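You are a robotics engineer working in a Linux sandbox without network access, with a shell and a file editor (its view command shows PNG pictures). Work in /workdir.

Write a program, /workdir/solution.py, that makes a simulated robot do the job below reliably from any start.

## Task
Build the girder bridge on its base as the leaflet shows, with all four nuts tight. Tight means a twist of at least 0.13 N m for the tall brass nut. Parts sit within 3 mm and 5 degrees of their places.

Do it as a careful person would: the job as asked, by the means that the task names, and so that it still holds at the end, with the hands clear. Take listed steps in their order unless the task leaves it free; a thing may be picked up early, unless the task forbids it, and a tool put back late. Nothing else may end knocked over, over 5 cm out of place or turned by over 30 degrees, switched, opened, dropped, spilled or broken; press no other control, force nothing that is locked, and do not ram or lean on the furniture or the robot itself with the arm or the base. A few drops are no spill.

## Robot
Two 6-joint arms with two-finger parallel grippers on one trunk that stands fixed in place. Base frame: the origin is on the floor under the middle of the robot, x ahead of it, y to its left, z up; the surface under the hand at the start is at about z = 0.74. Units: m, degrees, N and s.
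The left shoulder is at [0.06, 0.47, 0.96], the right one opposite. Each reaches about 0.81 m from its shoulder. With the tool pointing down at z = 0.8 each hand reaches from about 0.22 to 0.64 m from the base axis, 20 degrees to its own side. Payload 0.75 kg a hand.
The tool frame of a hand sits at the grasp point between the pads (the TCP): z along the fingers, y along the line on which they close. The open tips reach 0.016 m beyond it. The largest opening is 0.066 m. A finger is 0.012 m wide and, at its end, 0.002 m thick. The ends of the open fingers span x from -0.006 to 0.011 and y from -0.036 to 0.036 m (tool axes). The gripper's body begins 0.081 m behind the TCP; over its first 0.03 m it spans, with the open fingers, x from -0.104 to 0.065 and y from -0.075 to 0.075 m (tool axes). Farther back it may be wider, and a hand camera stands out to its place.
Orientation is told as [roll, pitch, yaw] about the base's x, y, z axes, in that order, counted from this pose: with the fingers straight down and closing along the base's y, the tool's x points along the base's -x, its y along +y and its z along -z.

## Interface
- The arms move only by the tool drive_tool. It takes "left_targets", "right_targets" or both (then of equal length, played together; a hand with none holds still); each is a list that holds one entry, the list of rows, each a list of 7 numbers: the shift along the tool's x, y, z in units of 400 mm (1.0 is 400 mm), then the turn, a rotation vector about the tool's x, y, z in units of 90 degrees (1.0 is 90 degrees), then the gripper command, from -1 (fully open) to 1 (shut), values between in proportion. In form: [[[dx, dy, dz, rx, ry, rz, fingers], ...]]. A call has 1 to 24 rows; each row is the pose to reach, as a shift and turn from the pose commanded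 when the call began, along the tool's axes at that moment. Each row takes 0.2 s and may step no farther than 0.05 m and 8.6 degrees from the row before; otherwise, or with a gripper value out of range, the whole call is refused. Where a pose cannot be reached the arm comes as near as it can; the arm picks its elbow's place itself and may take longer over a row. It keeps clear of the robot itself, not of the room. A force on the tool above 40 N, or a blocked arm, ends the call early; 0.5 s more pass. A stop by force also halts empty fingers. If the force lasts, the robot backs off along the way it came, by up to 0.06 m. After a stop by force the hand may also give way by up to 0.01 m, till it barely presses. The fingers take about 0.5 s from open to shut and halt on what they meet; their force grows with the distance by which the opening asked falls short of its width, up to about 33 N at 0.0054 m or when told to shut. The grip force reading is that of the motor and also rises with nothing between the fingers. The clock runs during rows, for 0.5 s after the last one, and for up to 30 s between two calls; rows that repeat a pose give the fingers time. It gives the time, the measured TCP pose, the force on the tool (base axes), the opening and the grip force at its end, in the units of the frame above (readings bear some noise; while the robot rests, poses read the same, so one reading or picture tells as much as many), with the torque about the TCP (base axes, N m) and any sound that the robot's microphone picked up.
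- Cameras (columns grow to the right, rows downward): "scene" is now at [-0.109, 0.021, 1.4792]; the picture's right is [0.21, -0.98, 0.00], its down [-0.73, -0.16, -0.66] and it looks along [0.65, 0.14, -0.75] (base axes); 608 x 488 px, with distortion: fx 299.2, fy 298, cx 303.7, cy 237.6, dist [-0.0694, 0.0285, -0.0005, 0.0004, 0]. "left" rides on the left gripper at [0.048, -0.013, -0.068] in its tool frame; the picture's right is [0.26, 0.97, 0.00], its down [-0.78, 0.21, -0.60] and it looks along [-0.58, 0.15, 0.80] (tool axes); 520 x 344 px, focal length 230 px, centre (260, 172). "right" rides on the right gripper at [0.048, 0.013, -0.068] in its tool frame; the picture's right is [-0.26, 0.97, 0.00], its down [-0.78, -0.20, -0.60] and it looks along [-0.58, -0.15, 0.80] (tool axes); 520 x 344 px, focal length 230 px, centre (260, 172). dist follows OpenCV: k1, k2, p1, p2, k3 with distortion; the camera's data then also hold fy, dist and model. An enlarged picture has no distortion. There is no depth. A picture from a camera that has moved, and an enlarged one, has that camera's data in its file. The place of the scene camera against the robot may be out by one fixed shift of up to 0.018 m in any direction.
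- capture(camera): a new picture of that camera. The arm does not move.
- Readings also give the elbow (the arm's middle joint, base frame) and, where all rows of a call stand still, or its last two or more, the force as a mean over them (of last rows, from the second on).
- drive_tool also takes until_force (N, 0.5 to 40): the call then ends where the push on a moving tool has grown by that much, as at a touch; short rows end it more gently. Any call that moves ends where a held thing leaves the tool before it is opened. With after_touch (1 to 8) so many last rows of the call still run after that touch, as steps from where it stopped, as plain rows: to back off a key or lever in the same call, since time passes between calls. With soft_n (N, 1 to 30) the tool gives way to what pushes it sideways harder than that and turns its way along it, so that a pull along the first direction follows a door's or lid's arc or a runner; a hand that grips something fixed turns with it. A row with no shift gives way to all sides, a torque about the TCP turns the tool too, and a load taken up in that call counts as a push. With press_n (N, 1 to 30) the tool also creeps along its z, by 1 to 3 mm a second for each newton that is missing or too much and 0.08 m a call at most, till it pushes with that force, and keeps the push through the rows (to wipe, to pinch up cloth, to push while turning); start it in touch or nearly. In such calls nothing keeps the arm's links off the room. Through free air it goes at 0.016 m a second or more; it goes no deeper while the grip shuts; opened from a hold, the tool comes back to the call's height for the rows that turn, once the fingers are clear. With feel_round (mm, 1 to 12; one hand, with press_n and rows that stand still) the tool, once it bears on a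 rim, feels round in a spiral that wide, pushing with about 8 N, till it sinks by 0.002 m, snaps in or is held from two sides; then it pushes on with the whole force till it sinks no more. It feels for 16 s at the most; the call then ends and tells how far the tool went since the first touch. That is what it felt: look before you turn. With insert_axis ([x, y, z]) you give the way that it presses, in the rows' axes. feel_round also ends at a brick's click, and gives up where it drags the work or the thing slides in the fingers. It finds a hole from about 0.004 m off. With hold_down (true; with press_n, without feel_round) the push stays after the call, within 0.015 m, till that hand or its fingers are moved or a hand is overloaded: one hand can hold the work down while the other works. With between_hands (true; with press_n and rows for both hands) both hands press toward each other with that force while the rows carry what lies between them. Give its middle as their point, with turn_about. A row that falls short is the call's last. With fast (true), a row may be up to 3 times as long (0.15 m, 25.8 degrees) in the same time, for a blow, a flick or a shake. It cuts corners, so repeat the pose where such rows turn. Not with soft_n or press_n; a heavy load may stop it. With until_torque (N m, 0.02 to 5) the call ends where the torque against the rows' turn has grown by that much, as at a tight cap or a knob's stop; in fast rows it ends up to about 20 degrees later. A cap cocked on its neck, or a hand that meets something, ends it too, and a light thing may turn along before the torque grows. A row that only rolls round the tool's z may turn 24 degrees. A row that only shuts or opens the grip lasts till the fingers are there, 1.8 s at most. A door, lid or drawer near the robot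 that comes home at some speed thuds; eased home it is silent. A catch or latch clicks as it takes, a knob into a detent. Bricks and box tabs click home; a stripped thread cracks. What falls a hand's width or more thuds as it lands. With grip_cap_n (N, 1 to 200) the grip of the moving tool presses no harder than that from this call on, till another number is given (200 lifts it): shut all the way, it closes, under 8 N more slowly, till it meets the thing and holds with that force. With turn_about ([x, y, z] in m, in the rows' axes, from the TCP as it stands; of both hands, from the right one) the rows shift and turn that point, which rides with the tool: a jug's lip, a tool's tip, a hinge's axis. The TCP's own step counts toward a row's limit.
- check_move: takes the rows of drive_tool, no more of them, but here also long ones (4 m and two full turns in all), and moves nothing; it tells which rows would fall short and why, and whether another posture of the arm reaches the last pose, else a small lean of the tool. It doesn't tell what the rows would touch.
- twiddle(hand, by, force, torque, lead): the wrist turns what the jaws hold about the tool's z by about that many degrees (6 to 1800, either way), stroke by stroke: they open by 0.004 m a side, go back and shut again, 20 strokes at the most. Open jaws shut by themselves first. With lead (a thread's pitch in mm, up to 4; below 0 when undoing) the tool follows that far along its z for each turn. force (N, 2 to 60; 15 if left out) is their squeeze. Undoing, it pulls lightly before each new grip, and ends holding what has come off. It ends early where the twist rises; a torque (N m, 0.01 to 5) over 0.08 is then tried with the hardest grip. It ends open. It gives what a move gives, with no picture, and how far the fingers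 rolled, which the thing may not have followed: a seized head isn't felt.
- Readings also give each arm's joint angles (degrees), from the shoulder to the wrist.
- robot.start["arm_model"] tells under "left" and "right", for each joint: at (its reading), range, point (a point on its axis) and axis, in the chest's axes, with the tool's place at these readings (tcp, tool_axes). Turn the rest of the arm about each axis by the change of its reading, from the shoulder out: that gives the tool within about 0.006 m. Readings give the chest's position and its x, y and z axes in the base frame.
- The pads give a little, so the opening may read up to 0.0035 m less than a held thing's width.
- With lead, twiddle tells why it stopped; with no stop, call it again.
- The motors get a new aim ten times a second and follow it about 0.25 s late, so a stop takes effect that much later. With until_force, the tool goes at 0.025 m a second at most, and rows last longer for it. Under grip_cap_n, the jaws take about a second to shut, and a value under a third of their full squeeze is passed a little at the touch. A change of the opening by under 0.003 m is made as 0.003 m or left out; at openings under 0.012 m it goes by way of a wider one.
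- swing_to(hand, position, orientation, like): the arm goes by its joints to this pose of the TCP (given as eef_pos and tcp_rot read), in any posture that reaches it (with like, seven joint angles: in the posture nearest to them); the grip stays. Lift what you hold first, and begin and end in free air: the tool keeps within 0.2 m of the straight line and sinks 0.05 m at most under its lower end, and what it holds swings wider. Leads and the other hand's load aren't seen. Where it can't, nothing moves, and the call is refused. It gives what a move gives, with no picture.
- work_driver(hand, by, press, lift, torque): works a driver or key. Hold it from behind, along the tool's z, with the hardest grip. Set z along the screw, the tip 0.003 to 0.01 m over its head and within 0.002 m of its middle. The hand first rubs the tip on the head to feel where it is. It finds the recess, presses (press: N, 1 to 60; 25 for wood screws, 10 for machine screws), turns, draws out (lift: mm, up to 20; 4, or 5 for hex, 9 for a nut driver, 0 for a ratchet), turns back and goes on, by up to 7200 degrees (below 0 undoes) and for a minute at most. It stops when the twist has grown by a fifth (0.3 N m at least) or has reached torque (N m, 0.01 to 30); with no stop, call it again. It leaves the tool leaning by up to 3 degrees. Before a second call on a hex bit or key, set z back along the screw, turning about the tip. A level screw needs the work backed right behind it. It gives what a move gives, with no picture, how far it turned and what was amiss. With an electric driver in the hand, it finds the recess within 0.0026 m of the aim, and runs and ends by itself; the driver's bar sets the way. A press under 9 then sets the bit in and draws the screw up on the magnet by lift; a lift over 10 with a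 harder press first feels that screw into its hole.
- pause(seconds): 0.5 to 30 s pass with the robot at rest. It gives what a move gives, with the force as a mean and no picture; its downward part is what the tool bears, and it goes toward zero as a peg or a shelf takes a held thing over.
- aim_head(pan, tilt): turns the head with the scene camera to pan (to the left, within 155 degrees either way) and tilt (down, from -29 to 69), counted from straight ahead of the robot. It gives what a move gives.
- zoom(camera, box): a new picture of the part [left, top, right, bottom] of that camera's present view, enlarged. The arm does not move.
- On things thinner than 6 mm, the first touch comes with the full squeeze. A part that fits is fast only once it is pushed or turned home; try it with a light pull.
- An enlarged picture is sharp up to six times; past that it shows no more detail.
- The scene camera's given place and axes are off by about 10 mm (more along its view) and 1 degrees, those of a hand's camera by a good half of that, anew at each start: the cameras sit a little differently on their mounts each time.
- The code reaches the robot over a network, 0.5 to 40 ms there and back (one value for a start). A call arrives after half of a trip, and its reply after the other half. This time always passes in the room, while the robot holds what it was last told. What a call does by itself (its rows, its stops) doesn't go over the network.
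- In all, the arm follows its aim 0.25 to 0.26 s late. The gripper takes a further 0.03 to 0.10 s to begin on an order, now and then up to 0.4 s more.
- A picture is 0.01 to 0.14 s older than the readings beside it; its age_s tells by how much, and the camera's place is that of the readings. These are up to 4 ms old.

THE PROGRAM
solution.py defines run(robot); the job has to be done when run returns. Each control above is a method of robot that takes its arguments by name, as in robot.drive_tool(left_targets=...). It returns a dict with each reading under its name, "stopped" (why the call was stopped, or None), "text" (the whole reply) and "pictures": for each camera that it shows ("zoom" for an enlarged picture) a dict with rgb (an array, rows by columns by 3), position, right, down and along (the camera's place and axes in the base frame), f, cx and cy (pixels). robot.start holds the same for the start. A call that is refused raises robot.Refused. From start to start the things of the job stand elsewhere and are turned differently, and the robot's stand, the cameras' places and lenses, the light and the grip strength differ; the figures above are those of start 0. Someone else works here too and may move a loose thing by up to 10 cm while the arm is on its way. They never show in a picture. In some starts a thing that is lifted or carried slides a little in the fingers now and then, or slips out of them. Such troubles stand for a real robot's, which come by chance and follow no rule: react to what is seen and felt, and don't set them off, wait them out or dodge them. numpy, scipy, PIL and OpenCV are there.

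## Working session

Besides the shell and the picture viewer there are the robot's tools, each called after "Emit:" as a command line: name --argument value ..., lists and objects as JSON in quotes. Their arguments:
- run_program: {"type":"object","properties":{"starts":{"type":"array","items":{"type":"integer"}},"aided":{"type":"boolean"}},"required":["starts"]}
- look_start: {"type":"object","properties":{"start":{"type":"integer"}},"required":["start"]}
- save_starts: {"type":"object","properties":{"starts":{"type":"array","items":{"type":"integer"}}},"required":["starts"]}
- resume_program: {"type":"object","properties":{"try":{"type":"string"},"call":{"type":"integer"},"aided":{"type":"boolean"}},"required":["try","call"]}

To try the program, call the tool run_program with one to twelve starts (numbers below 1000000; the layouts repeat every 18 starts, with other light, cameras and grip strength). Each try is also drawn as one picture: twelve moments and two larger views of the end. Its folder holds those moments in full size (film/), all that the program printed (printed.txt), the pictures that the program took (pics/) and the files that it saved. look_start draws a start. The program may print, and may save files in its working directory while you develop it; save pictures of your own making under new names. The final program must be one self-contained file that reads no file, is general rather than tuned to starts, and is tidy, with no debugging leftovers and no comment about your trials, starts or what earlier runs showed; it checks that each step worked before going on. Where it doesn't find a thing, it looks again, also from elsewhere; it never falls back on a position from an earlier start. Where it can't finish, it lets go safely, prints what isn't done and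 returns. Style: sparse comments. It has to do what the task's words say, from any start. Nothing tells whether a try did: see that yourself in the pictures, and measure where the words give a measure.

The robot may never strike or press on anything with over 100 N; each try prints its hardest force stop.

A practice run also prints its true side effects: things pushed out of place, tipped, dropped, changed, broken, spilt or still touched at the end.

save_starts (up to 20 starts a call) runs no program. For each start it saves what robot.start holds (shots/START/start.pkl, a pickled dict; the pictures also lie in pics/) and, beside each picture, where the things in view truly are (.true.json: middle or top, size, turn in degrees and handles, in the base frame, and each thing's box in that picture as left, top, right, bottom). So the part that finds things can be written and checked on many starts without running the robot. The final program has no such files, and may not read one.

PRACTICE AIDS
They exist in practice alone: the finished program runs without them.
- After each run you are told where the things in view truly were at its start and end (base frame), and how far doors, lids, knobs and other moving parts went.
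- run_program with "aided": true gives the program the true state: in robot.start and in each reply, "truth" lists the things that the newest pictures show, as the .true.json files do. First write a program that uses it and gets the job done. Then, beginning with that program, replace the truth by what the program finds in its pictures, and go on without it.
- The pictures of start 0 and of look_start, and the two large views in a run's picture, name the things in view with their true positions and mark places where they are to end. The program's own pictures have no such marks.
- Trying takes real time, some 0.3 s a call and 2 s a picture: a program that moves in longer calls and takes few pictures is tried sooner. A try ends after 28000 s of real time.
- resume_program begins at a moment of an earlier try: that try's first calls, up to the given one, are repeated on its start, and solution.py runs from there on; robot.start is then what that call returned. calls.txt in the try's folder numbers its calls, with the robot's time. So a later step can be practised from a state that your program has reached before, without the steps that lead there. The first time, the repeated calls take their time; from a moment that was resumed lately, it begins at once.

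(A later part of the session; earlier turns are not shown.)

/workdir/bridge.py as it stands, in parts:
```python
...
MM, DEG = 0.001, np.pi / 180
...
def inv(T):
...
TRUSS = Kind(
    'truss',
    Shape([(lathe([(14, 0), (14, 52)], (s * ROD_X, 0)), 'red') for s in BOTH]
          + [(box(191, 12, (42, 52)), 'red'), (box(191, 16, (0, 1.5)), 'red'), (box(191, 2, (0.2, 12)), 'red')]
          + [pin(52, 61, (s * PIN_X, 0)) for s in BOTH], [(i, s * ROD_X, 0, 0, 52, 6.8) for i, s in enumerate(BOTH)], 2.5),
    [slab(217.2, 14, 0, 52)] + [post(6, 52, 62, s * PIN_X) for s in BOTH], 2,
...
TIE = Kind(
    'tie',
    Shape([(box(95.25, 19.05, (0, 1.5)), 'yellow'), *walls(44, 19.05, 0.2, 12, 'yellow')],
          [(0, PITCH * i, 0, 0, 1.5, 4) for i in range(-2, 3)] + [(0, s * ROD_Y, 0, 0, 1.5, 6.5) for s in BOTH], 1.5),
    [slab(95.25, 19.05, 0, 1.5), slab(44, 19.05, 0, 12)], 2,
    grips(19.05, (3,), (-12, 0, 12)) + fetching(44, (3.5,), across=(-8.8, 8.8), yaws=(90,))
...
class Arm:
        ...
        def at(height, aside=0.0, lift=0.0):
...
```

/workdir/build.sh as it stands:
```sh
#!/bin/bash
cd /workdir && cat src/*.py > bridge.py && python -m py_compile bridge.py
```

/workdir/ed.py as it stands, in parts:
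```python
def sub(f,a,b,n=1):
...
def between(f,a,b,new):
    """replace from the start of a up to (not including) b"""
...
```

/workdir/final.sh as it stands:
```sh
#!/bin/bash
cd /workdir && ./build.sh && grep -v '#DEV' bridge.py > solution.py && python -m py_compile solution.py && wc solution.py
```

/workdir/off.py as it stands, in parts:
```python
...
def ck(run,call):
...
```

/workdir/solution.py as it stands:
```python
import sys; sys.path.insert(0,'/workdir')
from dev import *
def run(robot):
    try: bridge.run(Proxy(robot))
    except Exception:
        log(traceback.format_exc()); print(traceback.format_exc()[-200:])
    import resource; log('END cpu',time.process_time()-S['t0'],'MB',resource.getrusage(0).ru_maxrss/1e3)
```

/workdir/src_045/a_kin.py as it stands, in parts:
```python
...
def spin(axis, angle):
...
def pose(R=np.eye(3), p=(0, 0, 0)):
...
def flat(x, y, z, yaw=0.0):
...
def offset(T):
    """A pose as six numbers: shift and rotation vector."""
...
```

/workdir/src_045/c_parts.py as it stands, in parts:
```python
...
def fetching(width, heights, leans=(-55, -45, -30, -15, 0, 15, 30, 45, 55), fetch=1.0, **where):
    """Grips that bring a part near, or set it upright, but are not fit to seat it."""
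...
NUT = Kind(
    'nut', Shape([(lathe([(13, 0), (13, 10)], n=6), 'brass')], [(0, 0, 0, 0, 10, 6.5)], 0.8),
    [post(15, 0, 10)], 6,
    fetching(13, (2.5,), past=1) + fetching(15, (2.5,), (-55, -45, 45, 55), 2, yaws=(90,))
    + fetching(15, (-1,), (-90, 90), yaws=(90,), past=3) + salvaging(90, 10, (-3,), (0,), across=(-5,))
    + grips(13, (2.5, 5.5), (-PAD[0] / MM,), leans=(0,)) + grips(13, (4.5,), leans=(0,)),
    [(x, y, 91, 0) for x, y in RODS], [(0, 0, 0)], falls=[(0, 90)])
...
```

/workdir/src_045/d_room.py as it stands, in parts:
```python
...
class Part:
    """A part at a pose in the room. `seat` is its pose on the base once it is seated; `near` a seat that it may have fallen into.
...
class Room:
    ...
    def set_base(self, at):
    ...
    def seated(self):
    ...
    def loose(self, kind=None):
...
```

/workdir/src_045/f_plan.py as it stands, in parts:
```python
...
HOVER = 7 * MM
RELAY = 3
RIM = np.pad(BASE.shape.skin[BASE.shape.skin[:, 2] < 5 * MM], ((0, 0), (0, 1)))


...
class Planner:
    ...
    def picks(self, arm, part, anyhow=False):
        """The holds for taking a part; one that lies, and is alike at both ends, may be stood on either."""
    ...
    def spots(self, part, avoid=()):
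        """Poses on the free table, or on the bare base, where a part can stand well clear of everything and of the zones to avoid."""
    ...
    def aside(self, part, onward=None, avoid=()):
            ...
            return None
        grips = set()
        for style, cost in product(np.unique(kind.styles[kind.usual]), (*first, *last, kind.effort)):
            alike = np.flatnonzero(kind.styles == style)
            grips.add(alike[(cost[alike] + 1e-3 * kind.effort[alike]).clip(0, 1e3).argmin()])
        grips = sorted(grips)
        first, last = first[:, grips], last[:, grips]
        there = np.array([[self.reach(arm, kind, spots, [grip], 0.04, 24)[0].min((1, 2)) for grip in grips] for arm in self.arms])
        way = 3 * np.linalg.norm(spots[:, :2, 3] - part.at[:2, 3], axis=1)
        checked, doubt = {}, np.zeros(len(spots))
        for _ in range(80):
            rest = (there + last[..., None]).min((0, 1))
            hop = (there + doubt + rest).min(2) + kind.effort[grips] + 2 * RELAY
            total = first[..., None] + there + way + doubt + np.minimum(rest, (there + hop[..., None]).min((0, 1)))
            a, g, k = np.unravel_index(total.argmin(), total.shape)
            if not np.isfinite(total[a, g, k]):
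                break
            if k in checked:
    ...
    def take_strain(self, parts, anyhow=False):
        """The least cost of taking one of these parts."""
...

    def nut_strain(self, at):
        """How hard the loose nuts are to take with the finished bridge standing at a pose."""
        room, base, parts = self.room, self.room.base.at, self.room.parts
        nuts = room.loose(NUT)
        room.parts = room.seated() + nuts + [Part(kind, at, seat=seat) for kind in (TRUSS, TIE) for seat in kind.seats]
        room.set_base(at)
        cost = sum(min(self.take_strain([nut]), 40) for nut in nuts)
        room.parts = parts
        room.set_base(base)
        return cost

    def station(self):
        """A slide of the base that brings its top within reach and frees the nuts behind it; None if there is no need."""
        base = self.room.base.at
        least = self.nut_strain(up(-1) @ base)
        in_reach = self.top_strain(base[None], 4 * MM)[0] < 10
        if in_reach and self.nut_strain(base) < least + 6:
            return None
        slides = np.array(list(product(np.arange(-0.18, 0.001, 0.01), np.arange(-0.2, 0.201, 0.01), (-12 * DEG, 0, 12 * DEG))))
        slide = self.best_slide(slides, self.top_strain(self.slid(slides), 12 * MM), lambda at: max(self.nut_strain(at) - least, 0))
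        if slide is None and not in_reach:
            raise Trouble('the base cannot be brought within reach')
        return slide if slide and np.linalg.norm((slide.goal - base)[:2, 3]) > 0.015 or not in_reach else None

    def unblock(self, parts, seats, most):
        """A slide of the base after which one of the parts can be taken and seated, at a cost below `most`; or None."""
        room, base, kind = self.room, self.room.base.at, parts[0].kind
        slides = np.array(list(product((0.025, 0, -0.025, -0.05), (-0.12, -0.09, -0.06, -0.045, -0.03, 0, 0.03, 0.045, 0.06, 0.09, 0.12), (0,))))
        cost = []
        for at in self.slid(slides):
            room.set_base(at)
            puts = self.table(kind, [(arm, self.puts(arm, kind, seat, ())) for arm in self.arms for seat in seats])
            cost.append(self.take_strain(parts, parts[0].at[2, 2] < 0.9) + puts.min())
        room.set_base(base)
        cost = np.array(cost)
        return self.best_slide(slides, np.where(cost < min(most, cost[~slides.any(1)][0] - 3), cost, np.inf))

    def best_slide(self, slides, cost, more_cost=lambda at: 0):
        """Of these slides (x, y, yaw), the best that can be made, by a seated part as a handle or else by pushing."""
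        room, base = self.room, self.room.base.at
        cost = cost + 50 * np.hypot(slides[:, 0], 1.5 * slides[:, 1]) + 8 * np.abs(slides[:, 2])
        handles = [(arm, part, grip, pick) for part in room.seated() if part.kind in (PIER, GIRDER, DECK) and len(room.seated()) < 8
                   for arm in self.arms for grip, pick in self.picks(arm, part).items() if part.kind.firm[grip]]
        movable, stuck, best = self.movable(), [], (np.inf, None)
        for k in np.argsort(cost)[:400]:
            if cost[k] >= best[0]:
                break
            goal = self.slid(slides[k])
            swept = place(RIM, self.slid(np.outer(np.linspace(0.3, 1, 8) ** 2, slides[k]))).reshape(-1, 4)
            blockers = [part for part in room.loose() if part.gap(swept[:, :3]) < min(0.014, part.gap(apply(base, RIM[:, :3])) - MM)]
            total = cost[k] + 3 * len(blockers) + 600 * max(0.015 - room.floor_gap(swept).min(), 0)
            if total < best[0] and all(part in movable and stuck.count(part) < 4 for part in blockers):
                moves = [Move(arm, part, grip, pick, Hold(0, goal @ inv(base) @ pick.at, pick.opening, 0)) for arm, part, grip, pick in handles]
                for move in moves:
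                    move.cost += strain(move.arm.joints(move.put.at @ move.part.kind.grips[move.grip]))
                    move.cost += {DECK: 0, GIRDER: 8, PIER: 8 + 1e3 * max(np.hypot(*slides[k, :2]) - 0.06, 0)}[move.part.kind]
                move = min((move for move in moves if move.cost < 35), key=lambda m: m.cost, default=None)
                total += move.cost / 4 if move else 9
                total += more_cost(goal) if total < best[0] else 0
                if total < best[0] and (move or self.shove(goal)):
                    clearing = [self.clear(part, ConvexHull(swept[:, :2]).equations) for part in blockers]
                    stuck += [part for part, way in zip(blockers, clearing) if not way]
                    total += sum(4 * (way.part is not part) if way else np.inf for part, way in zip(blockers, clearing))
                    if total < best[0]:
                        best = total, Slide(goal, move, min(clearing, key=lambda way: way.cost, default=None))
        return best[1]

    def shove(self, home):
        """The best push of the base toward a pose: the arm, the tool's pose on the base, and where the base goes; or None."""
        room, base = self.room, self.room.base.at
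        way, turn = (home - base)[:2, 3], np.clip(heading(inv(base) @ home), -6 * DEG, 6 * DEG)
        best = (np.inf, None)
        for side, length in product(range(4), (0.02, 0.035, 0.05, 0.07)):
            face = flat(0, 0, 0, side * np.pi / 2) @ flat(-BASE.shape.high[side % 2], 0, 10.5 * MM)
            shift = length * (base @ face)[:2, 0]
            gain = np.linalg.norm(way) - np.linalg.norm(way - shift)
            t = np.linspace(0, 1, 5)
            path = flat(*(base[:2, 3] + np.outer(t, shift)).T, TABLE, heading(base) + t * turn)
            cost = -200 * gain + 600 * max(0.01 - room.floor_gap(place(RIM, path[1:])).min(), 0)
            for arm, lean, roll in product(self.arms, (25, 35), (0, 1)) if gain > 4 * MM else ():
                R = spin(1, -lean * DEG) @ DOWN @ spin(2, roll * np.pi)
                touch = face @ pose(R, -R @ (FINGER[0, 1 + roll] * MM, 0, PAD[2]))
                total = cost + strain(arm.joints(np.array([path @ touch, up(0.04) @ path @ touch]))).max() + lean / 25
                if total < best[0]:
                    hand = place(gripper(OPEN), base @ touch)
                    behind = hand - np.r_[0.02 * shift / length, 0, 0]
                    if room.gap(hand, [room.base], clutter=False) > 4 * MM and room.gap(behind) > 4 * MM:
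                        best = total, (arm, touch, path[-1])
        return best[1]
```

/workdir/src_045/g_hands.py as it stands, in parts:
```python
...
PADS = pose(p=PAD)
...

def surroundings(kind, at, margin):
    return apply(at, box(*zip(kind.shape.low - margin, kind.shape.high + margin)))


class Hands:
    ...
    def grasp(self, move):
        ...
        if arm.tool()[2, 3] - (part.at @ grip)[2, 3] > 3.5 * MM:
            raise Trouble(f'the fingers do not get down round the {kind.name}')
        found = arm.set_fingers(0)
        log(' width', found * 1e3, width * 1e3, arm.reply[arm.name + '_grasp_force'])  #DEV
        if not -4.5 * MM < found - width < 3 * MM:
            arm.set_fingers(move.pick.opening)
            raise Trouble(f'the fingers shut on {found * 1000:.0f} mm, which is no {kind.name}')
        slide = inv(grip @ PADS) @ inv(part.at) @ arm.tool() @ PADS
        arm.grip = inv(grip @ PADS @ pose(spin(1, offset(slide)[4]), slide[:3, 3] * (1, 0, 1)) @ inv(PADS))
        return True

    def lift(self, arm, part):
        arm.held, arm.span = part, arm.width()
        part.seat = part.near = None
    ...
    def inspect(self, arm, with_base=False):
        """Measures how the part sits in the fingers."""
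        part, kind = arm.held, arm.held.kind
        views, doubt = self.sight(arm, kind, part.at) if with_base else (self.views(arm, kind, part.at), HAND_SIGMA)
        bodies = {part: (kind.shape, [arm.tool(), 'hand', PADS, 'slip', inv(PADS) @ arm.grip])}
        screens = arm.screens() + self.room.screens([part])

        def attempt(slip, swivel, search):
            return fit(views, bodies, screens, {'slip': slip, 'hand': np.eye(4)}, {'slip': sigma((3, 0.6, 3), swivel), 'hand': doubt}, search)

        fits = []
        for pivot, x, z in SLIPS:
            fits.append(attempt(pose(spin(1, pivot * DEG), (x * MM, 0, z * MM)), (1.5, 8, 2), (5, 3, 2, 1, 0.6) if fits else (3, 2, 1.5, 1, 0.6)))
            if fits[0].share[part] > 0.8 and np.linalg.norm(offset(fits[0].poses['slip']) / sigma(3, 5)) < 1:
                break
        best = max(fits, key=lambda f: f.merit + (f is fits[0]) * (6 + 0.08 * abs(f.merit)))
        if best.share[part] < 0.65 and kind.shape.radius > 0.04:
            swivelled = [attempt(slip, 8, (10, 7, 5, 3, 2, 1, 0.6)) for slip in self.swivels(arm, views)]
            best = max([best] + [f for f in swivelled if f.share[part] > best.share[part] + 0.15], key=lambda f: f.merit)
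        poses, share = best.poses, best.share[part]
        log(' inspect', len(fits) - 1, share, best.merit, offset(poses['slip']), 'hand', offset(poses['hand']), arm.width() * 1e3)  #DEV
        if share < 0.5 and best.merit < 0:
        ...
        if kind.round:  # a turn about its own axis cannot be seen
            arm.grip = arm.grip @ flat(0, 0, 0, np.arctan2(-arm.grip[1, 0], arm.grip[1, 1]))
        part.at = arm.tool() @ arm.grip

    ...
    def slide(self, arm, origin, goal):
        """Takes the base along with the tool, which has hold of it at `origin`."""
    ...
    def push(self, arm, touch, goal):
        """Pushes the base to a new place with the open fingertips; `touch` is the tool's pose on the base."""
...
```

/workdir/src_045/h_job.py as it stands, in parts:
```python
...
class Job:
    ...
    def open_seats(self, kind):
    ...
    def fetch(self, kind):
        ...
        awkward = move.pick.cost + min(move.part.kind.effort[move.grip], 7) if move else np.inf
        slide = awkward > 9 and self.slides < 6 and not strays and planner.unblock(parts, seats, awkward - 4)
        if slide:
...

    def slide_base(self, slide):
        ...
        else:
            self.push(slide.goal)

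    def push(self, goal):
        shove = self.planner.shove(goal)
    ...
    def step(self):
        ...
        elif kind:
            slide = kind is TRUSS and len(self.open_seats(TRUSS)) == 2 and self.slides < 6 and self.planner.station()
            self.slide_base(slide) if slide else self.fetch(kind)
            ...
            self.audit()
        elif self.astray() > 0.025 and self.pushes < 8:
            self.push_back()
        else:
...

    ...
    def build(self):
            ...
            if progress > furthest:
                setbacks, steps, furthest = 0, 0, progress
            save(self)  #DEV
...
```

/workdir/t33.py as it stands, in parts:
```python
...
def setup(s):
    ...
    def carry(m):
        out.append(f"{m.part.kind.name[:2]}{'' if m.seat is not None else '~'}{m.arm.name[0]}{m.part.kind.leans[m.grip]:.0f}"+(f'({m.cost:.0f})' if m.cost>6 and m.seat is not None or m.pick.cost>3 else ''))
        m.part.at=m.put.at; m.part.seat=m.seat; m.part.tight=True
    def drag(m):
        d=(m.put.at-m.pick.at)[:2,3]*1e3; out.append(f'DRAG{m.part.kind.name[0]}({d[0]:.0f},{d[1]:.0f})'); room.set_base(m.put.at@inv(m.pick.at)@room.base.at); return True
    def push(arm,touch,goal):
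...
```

```bash
cd /workdir && python - <<'E'
from ed import *
F,J,H,C='src/f_plan.py','src/h_job.py','src/g_hands.py','src/c_parts.py'
sub(F, """        way = 3 * np.linalg.norm(spots[:, :2, 3] - part.at[:2, 3], axis=1)
""", """        way = 3 * np.linalg.norm(spots[:, :2, 3] - part.at[:2, 3], axis=1) + np.square(np.maximum(FRONT - spots[:, 0, 3], 0) / 0.08)
""")
sub(F, """RELAY = 3
""", """RELAY = 3
FRONT = 0.42  # nearer the robot than this, a part that falls may bounce off the table
""")
sub(F, "product((0.025, 0, -0.025, -0.05), (-0.12, -0.09, -0.06, -0.045, -0.03, 0, 0.03, 0.045, 0.06, 0.09, 0.12), (0,))",
       "product((0.02, 0, -0.025, -0.05), (-0.12, -0.09, -0.07, -0.05, -0.035, 0, 0.035, 0.05, 0.07, 0.09, 0.12), (0,))")
sub(F, "if total < best[0] and (move or self.shove(goal)):", "if total < best[0] and (move or self.can_shove(goal)):")
sub(F, """    def shove(self, home):
""", """    def can_shove(self, goal):
        \"\"\"Whether a few pushes bring the base to a pose.\"\"\"
        room, base = self.room, self.room.base.at
        for _ in range(SHOVES):
            shove = self.shove(goal)
            if shove:
                room.set_base(shove[2])
        short = np.linalg.norm((goal - room.base.at)[:2, 3])
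        room.set_base(base)
        return short < 0.013

    def shove(self, home):
""")
sub(F, "RELAY = 3\n", "RELAY, SHOVES = 3, 4\n")
sub(J, """        else:
            self.push(slide.goal)
""", """        else:
            for _ in range(SHOVES):
                self.push(slide.goal)
""")
sub(J, "awkward > 9 and self.slides < 6 and not strays", "awkward > 9 and self.slides < (1 if move else 4) and not strays")
sub(J, "== 2 and self.slides < 6 and", "== 2 and self.slides < 4 and")
sub(J, "setbacks, steps, furthest = 0, 0, progress", "setbacks, steps, self.slides, furthest = 0, 0, 0, progress")
sub(C, """    fetching(13, (2.5,), past=1) + fetching(15, (2.5,), (-55, -45, 45, 55), 2, yaws=(90,))
""", """    fetching(13, (2.5,), past=1) + fetching(15, (2.5,), (-55, -45, 45, 55), 2, yaws=(90,))
    + fetching(14.5, (2.5,), (-55, -45, -37, 37, 45, 55), 1.5, yaws=(-15, 15))
""")
sub(H, """        arm.grip = inv(grip @ PADS @ pose(spin(1, offset(slide)[4]), slide[:3, 3] * (1, 0, 1)) @ inv(PADS))
        return True
""", """        arm.grip = inv(grip @ PADS @ pose(spin(1, offset(slide)[4]), slide[:3, 3] * (1, 0, 1)) @ inv(PADS))
        if kind is NUT and arm.grip[1, 1] > 0.9:  # the pads turn its flats their way
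            arm.grip = squared(arm.grip)
        return True
""")
sub(H, "arm.grip = arm.grip @ flat(0, 0, 0, np.arctan2(-arm.grip[1, 0], arm.grip[1, 1]))", "arm.grip = squared(arm.grip)")
sub(H, """def surroundings(""", """def squared(grip):
    \"\"\"A held part's pose, turned about its own axis till its y lies along the closing line.\"\"\"
    return grip @ flat(0, 0, 0, np.arctan2(-grip[1, 0], grip[1, 1]))


def surroundings(""")
sub('t33.py', "m.part.tight=True\n", "m.part.tight=True\n        if m.seat is not None: job.slides=0\n")
E
./build.sh; cat > t50.py <<'E'
# last nut of start 63 with all yaws
from t33 import *
for run,call in (('045_start63',1644),):
  for yaw in range(0,60,10):
    j=ck(run,call); pl=j.planner; nut=j.room.loose(NUT)[0]; nut.at=flat(*nut.at[:3,3],yaw*DEG); j.slides=0; t=time.time()
    g=sorted((round(h.cost+NUT.effort[g],1),a.name[0],int(NUT.leans[g]),round(NUT.widths[g]*1e3,1)) for a in j.arms for g,h in pl.picks(a,nut,True).items())
    s=pl.unblock([nut],j.open_seats(NUT),np.inf)
    print(yaw,[tuple(map(str,x)) for x in g[:2]],s and (s.goal-j.room.base.at)[:2,3]*1e3,f'{time.time()-t:.0f}s')
E
python t50.py; (REAL=045 python t33.py 55 56 58 59 60 61 > v/a.txt &  REAL=045 python t33.py 62 63 66 67 68 75 > v/b.txt; wait); cat v/a.txt v/b.txt
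```

```text
0 [('8.8', 'r', '-55', '13.0'), ('10.9', 'r', '-45', '14.5')] None 0s
10 [('8.8', 'r', '-45', '14.5'), ('9.4', 'r', '45', '14.5')] None 0s
20 [('11.0', 'r', '-45', '15.0'), ('18.4', 'r', '45', '15.0')] [ 0. 90.] 1s
30 [('10.9', 'r', '-45', '14.5'), ('11.1', 'r', '45', '15.0')] [ 0. 70.] 1s
40 [('8.8', 'r', '-45', '14.5'), ('9.4', 'r', '45', '14.5')] None 0s
50 [('7.0', 'r', '-45', '13.0'), ('14.4', 'r', '45', '13.0')] None 0s
55 [ 560 -115] pil-22 pil-38 pi~l-8 pir-8 pi~l-15 pir-8 gil-45 gi~l-15 gir-15 der-15 DRAGd(-120,90) trr0 trr-15 til0 til-8 til38 ti~l15 tir-30 nur0 nur0 nu~r0 nul0 nu~r-37 nul0 PUSH(70,6) PUSH(6,-70) PUSH(35,3) PUSH(3,-35) 18s
56 [535 -19] pil0 pil-15 pil-45 pi~l-15 pir-30 gil-15 gi~l8 gir-22 de~l0 del30 ti~l0 tr~l0 nu~r0 DRAGd(-100,0) trl-8 trl-22 til0 til0 til30 ti~l-30 tir15 nur0 nur0 nu~r-15 nul0 nu~r-15 nul0 PUSH(70,3) PUSH(35,2) 80s
58 [528 -70] pil-15 pil-38 pi~l0 pir-30 pi~l-38 pir-8 gir-15 gil30 der-15 DRAGd(-100,40) trr0 trr15 til0 til22 ti~l-15 tir-15 ti~l0 tir-30 nur0 nu~r-30 nur0 nu~r-30 nul0 nu~r-15 nul0(6) PUSH(68,18) PUSH(11,-69) 15s
59 [510 -37] pil-8 pir-22 pil-30 de~l-8 DRAGp(-50,0) pir-45 gil-8 gi~l-22 gir-15 del-22 DRAGd(-40,30) trl-8 trl-22 til0 til-8 til30 ti~l-15 tir-15 nur0 nur0 nu~r0 nul0 nu~r0 nul0 PUSH(70,-1) PUSH(-0,-35) 21s
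60 [531  86] pil0 pil-8 pil-22 pil45(8) gil8 gil38 del-15 DRAGd(-100,100) trl0 trl0 til0 til0 til8 til0 nu~r0 nul0 nu~r-15 nul0 nu~r0 nul0 nu~r0 nul0 PUSH(0,-70) PUSH(70,0) PUSH(0,-35) PUSH(35,0) 12s
61 [570 -65] pir0 pil-22 pir-45 pil45 gi~l-15 gir-15 gi~l-30 gil-38 der22 tr~r0 ti~l-8 DRAGd(-150,30) trr0 trr-8 til0 til22 ti~l-30 tir-30 ti~l-8 tir-30 nur0 nur0 nu~r-37 nul0 nu~r-30 nul0 PUSH(68,15) PUSH(70,7) PUSH(0,-50) 18s
62 [521 -28] pil-8 pil-30 pil-45 DRAGp(0,-35) pi~l-38 pir-15 gil-22 gi~l-15 gir-8 der-22 DRAGd(-90,50) trr-8 trl-30 til0 til-8 til30 ti~l-22 tir22 nur0 nur0 nu~r-37 nul0 nu~r-37 nul0 PUSH(70,0) PUSH(20,0) 20s
63 [514 -61] pil-15 pil-30 pi~l0 pir0 pi~l-30 pir-15 gil22 gi~l15 gir-38 der-15 tr~l-30 DRAGd(-160,-60) trr0 trl-38 til-8 til38 ti~l0 tir-30 ti~l0 tir-15 nur0 nur0 nu~r-45 nur0 nu~r-45 nur0 19s
66 [554 -74] pil-22 pir-38 pil38 pi~l0 pir-8 gil-30 gi~l15 gir-38 der-15 DRAGd(-100,80) trr-8 trr-30 til0 til-8 til-30 ti~l-45 tir8 nur0 nur0 nu~r-15 nul0 nu~r-30 nul0 PUSH(70,2) PUSH(2,-70) PUSH(35,1) 14s
67 [516  26] pil0 pil-15 pil-38 DRAGp(0,35) pil-45 gil-15 gil-45(9) del-15 DRAGd(-90,-30) trl0 trl15 til0 til-8 til22 til38 nur0 nur0 nu~r0 nul0 nu~r30 nul0(5) PUSH(70,-1) 19s
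68 [575  42] pil-8 pil-22 pil-45 pi~l0 pir-45 gil-15 gi~l0 gir-30 del30 tr~l0 DRAGd(-180,-20) trl0 trl-8 til0 til0 til8 til45 nur0 nur0 nu~r-30 nul0 nu~r-37 nul0(5) PUSH(70,4) PUSH(70,4) PUSH(35,2) 14s
75 [ 534 -294] pir-15 pir-15 pir-45 pi~l-38 pir0 gir22 gi~l-30 gir-15 der8 DRAGd(-20,0) trr0 trr0 tir0 tir0 tir-8 ti~l0 tir0 nur0 nur0 nur0 nu~r-30 nur0 11s
```

```bash
cd /workdir && python - <<'E'
from ed import *
F,J='src/f_plan.py','src/h_job.py'
between('f_plan.py', "    def nut_strain(self, at):", "    def station(", '''    def end_strain(self, at):
        """How hard it is, with the finished bridge standing at a pose, to take the loose nuts and then to push it back."""
        room, base, parts = self.room, self.room.base.at, self.room.parts
        nuts, bridge = room.loose(NUT), room.seated() + [Part(kind, at, seat=seat) for kind in (TRUSS, TIE) for seat in kind.seats]
        room.parts = bridge + nuts
        room.set_base(at)
        cost = sum(min(self.take_strain([nut]), 40) for nut in nuts)
        room.parts = bridge
        cost += 15 * (not self.can_shove(base))
        room.parts = parts
        room.set_base(base)
        return cost

''')
sub(F,"self.nut_strain(","self.end_strain(",3)
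sub(F,"RELAY, SHOVES = 3, 4","RELAY, SHOVES = 3, 8")
sub(F,"""            if shove:
                room.set_base(shove[2])
""","""            if not shove:
                break
            room.set_base(shove[2])
""")
sub(F,"return short < 0.013","return short < 0.019")
sub(J,"self.pushes < 8","self.pushes < SHOVES")
E
./build.sh; for s in 56 59 62 67; do grep -h "slide" runs/045_start$s/log.txt | cut -c1-140; echo; done; (REAL=045 python t33.py 55 56 58 59 60 61 > v/a.txt &  REAL=045 python t33.py 62 63 66 67 68 75 > v/b.txt; wait); cat v/a.txt v/b.txt | sed 's/\] .* de\([lr]\)/] de\1/'
```

```text
[435 540s o111] slide [-130.   70.] MOVE deck l lean 30 pad [0.  0.  5.5] c 2.1=0.6+0.0 drop 0 [534.7 -18.9]->[404.7  51.1 793.1]  tie
[455 588s o116] slide [-130.   70.] MOVE deck l lean 30 pad [0.  0.  5.5] c 2.0=0.5+0.0 drop 0 [534.7 -18.9]->[404.7  51.1 793.1]  truss
[481 637s o122] slide [-130.   70.] MOVE deck l lean 30 pad [0.  0.  5.5] c 2.1=0.5+0.0 drop 0 [534.7 -18.9]->[404.7  51.1 793.1]  nut
[501 679s o131] slide [-130.   70.] MOVE deck l lean 30 pad [0.  0.  5.5] c 2.1=0.5+0.0 drop 0 [534.7 -18.9]->[404.7  51.1 793.1]  None

[226 284s o50] slide [  0. -30.] MOVE pier r lean 0 pad [ 0.  0. 25.] c 8.2=0.0+0.0 drop 0 [ 471.4 -138.6]->[ 471.4 -168.6  755.6]  nut
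[230 298s o53] slide [  0. -30.] MOVE pier r lean 0 pad [ 0.  0. 25.] c 8.2=0.0+0.0 drop 0 [ 471.4 -138.6]->[ 471.4 -168.6  755.6]  nut
[248 326s o61] slide [  0. -30.] MOVE pier r lean 0 pad [ 0.  0. 25.] c 8.2=0.0+0.0 drop 0 [ 471.4 -138.6]->[ 471.4 -168.6  755.6]  None
[438 570s o118] slide [-90.  50.] MOVE deck r lean -22 pad [0.  0.  4.8] c 1.2=0.4+0.0 drop 0 [504.3 -64.9]->[414.2 -14.9 793.1]  None

[194 241s o39] slide [  0. -45.] MOVE pier r lean 0 pad [ 0.  0. 25.] c 8.2=0.0+0.0 drop 0 [ 484.4 -130.9]->[ 484.4 -175.9  755.6]  None
[472 599s o127] slide [ 0. 45.] MOVE girder r lean -15 pad [0.  0.  4.6] c 8.5=0.1+0.0 drop 0 [ 521.4 -171.2]->[ 521.4 -126.2  781.1]  None
[527 675s o141] slide [-90.  10.] MOVE deck r lean 30 pad [0.  0.  5.5] c 2.2=0.6+0.0 drop 0 [518.6 -27.9]->[428.6 -17.9 793.1]  None

[202 241s o43] slide [ 0. 30.] MOVE pier l lean 0 pad [ 0.  0. 25.] c 8.2=0.0+0.0 drop 0 [480.2 128.9]->[480.2 158.9 755.6]  None
[409 508s o106] slide [-80. -20.] MOVE deck l lean -15 pad [0.  0.  4.1] c 0.7=0.3+0.0 drop 0 [510.   54.5]->[430.   34.5 793.1]  None

55 [ 560 -115] der-15 DRAGd(-120,90) trr0 trr-15 til0 til-8 til38 ti~l15 tir-30 nur0 nur0 nu~r0 nul0 nu~r-37 nul0 PUSH(70,6) PUSH(6,-70) PUSH(35,3) PUSH(3,-35) 17s
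56 [535 -19] del30 ti~l0 tr~l0 nu~r0 DRAGd(-100,0) trl-8 trl-22 til0 til0 til30 ti~l-30 tir15 nur0 nur0 nu~r-15 nul0 nu~r-15 nul0 PUSH(70,3) PUSH(35,2) 89s
58 [528 -70] der-15 DRAGd(-100,40) trr0 trr15 til0 til22 ti~l-15 tir-15 ti~l0 tir-30 nur0 nu~r-30 nur0 nu~r-30 nul0 nu~r-15 nul0(6) PUSH(68,18) PUSH(11,-69) 16s
59 [510 -37] del-22 DRAGd(-40,30) trl-8 trl-22 til0 til-8 til30 ti~l-15 tir-15 nur0 nur0 nu~r0 nul0 nu~r0 nul0 PUSH(70,-1) PUSH(-0,-35) 21s
60 [531  86] del-15 DRAGd(-100,100) trl0 trl0 til0 til0 til8 til0 nu~r0 nul0 nu~r-15 nul0 nu~r0 nul0 nu~r0 nul0 PUSH(0,-70) PUSH(70,0) PUSH(0,-35) PUSH(35,0) 12s
61 [570 -65] der22 tr~r0 ti~l-8 DRAGd(-150,30) trr0 trr-8 til0 til22 ti~l-30 tir-30 ti~l-8 tir-30 nur0 nur0 nu~r-37 nul0 nu~r-30 nul0 PUSH(68,15) PUSH(70,7) PUSH(0,-50) 19s
62 [521 -28] der-22 DRAGd(-90,50) trr-8 trl-30 til0 til-8 til30 ti~l-22 tir22 nur0 nur0 nu~r-37 nul0 nu~r-37 nul0 PUSH(70,0) PUSH(20,0) 19s
63 [514 -61] der-15 ti~l0 DRAGd(-80,60) trr-8 trl-30 til0 til-8 til30 ti~l-15 tir-15 nur0 nur0 nu~r-45 nul0 nu~r-45 nul0 PUSH(70,2) PUSH(2,-70) 16s
66 [554 -74] der-15 DRAGd(-100,80) trr-8 trr-30 til0 til-8 til-30 ti~l-45 tir8 nur0 nur0 nu~r-15 nul0 nu~r-30 nul0 PUSH(70,2) PUSH(2,-70) PUSH(35,1) 12s
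67 [516  26] del-15 DRAGd(-90,-30) trl0 trl15 til0 til-8 til22 til38 nur0 nur0 nu~r0 nul0 nu~r30 nul0(5) PUSH(70,-1) 16s
68 [575  42] del30 tr~l0 DRAGd(-180,-20) trl0 trl-8 til0 til0 til8 til45 nur0 nur0 nu~r-30 nul0 nu~r-37 nul0(5) PUSH(70,4) PUSH(70,4) PUSH(35,2) 12s
75 [ 534 -294] der8 DRAGd(-20,0) trr0 trr0 tir0 tir0 tir-8 ti~l0 tir0 nur0 nur0 nur0 nu~r-30 nur0 10s
```

```bash
cd /workdir && grep -h END runs/045_start*/log.txt; cat t38.py; sed -n 1,125p src/b_vision.py
```

```text
[772 873s o125] END cpu 61.71 MB 411.04
[2104 2763s o561] END cpu 205.13 MB 531.86
[1996 2633s o518] END cpu 142.59 MB 422.08
[2013 2642s o503] END cpu 159.29 MB 459.61
[1938 2449s o467] END cpu 140.63 MB 450.98
[2245 2955s o660] END cpu 178.90 MB 477.18
[2046 2659s o496] END cpu 161.85 MB 478.84
[2075 2678s o590] END cpu 227.16 MB 469.00
[1990 2638s o585] END cpu 151.95 MB 448.50
[1974 2556s o534] END cpu 147.27 MB 445.09
[1952 2522s o487] END cpu 137.22 MB 456.10
[1904 2397s o469] END cpu 144.31 MB 490.56
# ---------------------------------------------------------------- fitting solid models to pictures

# hue (degrees), its tolerance, least and most saturation, in white-balanced log-chroma
COLOURS = {'teal': (-154, 22, 0.22, 2.0), 'wood': (-6, 16, 0.2, 0.75), 'cream': (-12, 28, 0.085, 0.33),
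           'green': (-96, 24, 0.14, 2.0), 'blue': (172, 18, 0.25, 2.0), 'red': (34, 16, 0.3, 2.0),
           'yellow': (-23, 13, 0.5, 3.0), 'brass': (-15, 14, 0.27, 1.0), 'grey': None}
NAMES = list(COLOURS)
GREY = NAMES.index('grey')
OPPONENT = (np.array([[1, 0, -1], [1, -2, 1]]) / np.sqrt([[2], [6]])).T.astype(np.float32)


def box(x, y, z):
    x, y = [v if np.ndim(v) else (-v / 2, v / 2) for v in (x, y)]
    return np.array([(i, j, k) for i in x for j in y for k in z], float)


def lathe(rings, at=(0, 0), n=24):
    """Vertices of a turned solid from (diameter, height) rings; n = 6 gives a hexagon by its width across flats."""
    grow = 2 / np.sqrt(3) if n == 6 else 1 + (np.pi / n) ** 2 / 4
    return np.array([(at[0] + grow * d / 2 * np.cos(t), at[1] + grow * d / 2 * np.sin(t), z)
                     for d, z in rings for t in np.arange(n) * 2 * np.pi / n])


class Shape:
    """Convex solids (vertices in mm, colour) with holes (solid, x, y, z0, z1, diameter), cut into short edges."""

    def __init__(self, solids, holes=(), step=2.0):
        rows, planes, self.first = [], [], []
        for i, (V, _) in enumerate(solids):
            hull = ConvexHull(V)
            eq = hull.equations
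            self.first.append(sum(map(len, planes)))
            planes.append(np.unique(eq.round(6), axis=0))
            for f, (tri, near) in enumerate(zip(hull.simplices, hull.neighbors)):
                for j, g in enumerate(near):
                    bend = eq[f, :3] @ eq[g, :3]
                    if g > f and bend < 0.9999:
                        a, b = V[np.delete(tri, j)]
                        n = int(np.linalg.norm(b - a) / step) + 1
                        rows += [(*(a + (b - a) * (k + 0.5) / n), *(b - a) / n, *eq[f, :3], *eq[g, :3], 0, bend < 0.8, i)
                                 for k in range(n)]
        for i, x, y, z0, z1, d in holes:
            for t in np.arange(12) * np.pi / 6:
                c, s = np.cos(t), np.sin(t)
                rows += [(x + c * d / 2, y + s * d / 2, z, -s * d / 4, c * d / 4, 0, 0, 0, way, -c, -s, 0,
                          (z1 - z0) / d, z1 - z0 > d, i) for z, way in ((z0, -1), (z1, 1))]
        E = np.array(rows, float)
        self.at, self.along, self.n1, self.n2 = E[:, :3] * MM, E[:, 3:6] * MM, E[:, 6:9], E[:, 9:12]
        self.depth, self.crease, self.owner = E[:, 12], E[:, 13] > 0, E[:, 14].astype(int)
        self.solids = [(V * MM, NAMES.index(colour)) for V, colour in solids]
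        self.colour = np.array([colour for _, colour in self.solids])[self.owner]
        self.lot = np.arange(len(E)) * 0.6180339887 % 1
        self.planes = (np.vstack(planes) * [1, 1, 1, MM]).astype(np.float32)
        self.low, self.high = self.at.min(0), self.at.max(0)
        self.middle, self.radius = (self.low + self.high) / 2, np.linalg.norm(self.high - self.low) / 2
        self.corners = box(*zip(self.low, self.high))
        rim = self.at[self.depth == 0]
        self.skin = rim[np.unique((rim / (6 * MM)).round(), axis=0, return_index=True)[1]]

    def hides(self, P, eye, margin):
        """For each point and solid: does the solid stand between the point and the eye?"""
        N, d = self.planes[:, :3].T, self.planes[:, 3] - np.float32(margin)
        a, b = P.astype(np.float32) @ N + d, eye.astype(np.float32) @ N + d
        with np.errstate(divide='ignore', invalid='ignore'):
            t = a / (a - b)
        enter = np.maximum.reduceat(np.where(a > 0, np.where(b > 0, 2, t), 0), self.first, axis=1)
        leave = np.minimum.reduceat(np.where(b > 0, t, 1), self.first, axis=1)
        return enter < leave


def sample(image, uv):
    return cv2.remap(image, np.float32(uv), None, cv2.INTER_LINEAR, borderMode=cv2.BORDER_REPLICATE)


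class Picture:
    """An undistorted picture; `told` is the camera's pose as the robot gives it, `grey` the tint of the table, `blinds` what rides with the camera."""

    def __init__(self, data, grey=None):
        self.f, self.centre = data['f'], np.array([data['cx'], data['cy']]) - 0.5
        U, _, V = np.linalg.svd(np.array([data['right'], data['down'], data['along']]).T)
        self.told = pose(U @ V, data['position'])
        self.rgb = cv2.GaussianBlur(np.asarray(data['rgb'], np.float32), (0, 0), 0.7)
        self.size = np.array(self.rgb.shape[1::-1])
        tint = np.log(self.rgb + 8) @ OPPONENT
        if grey is None:
            pale = tint[::3, ::3][self.rgb[::3, ::3].mean(2) > 55]
            grey = np.zeros(2)
            for width in (0.25, 0.1, 0.05):
                near = pale[np.linalg.norm(pale - grey, axis=1) < width]
                grey = np.median(near, 0) if len(near) > 50 else grey
        self.grey = grey
        tint -= np.float32(grey)
        self.hue, self.sat = np.degrees(np.arctan2(tint[..., 1], tint[..., 0])), np.hypot(tint[..., 0], tint[..., 1])
        self.maps, self.blinds, self.glare = {}, [], max(160, 1.3 * np.median(self.rgb[::5, ::5]))

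    def likeness(self, colour):
        if colour not in self.maps:
            if colour == GREY:
                m = np.clip((0.22 - self.sat) / 0.1, 0, 1)
            else:
                hue, tolerance, least, most = COLOURS[NAMES[colour]]
                right_hue = 1 / (1 + np.square(np.square(((self.hue - hue + 180) % 360 - 180) / tolerance)))
                m = right_hue * np.clip((self.sat / least - 0.6) / 0.8, 0, 1) * np.clip((1.2 - self.sat / most) / 0.4, 0, 1)
                washed_out = self.likeness(GREY) if NAMES[colour] == 'cream' else 0.45 * np.maximum(right_hue, self.likeness(GREY))
                m = np.maximum(m, np.clip((self.rgb.max(2) - 241) / 10, 0, 1) * washed_out)
            self.maps[colour] = m.astype(np.float32)
        return self.maps[colour]

    def project(self, P):
        return self.f * P[..., :2] / np.maximum(P[..., 2:], 0.01) + self.centre

    def ground(self, cam, uv, height):
        """Where the rays through these pixels meet a level plane."""
        ray = np.concatenate([(np.asarray(uv) - self.centre) / self.f, np.ones(np.shape(uv)[:-1] + (1,))], -1) @ cam[:3, :3].T
        return cam[:3, 3] + ray * (height - cam[2, 3]) / np.minimum(ray[..., 2:], -0.05)

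    def edges(self, uv, normal, colour, outline, reach):
        """The three likeliest edges along each normal: offsets (px) and scores."""
        grid = uv[:, None] + np.arange(-reach - 4, reach + 5)[:, None] * normal[:, None]
        side = normal[:, None, ::-1] * [1.3, -1.3]
        rgb = sum(sample(self.rgb, grid + k * side) for k in (-1, 0, 1)) / 3
        d = rgb[:, 2:] - rgb[:, :-2]
        slope = np.sqrt(d.mean(2) ** 2 + 2 * ((d @ OPPONENT) ** 2).sum(2))
        like = np.zeros(grid.shape[:2], np.float32)
        for c in np.unique(colour):cat: t38.py: No such file or directory
```

```bash
cd /workdir && ./final.sh && grep -n "log(\|save(\|traceback\|describe(" solution.py | grep -v "np.log" | head; head -30 solution.py
```

```text
  2314  16579 128500 solution.py
"""Builds the girder bridge: finds the parts, calibrates both arms on the base, seats each part by sight, runs the nuts down."""
from collections import namedtuple
from itertools import product

import cv2
import numpy as np
from scipy import ndimage
from scipy.linalg import block_diag
from scipy.optimize import least_squares
from scipy.spatial import ConvexHull
from scipy.spatial.transform import Rotation as Rot

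MM, DEG = 0.001, np.pi / 180
TABLE = 0.74


class Trouble(Exception):
    """A step did not work out."""


# ---------------------------------------------------------------- poses and arm kinematics

DOWN = np.diag([-1.0, 1.0, -1.0])
FLANGE = np.array([[0.0, 0, 1], [0, 1, 0], [-1, 0, 0]])
UPPER_ARM, KINK, FOREARM, HAND = np.hypot(0.06, 0.3), np.arctan2(0.06, 0.3), 0.3, 0.1998


def spin(axis, angle):
    c, s = np.cos(angle), np.sin(angle)
    i, j = (axis + 1) % 3, (axis + 2) % 3
```

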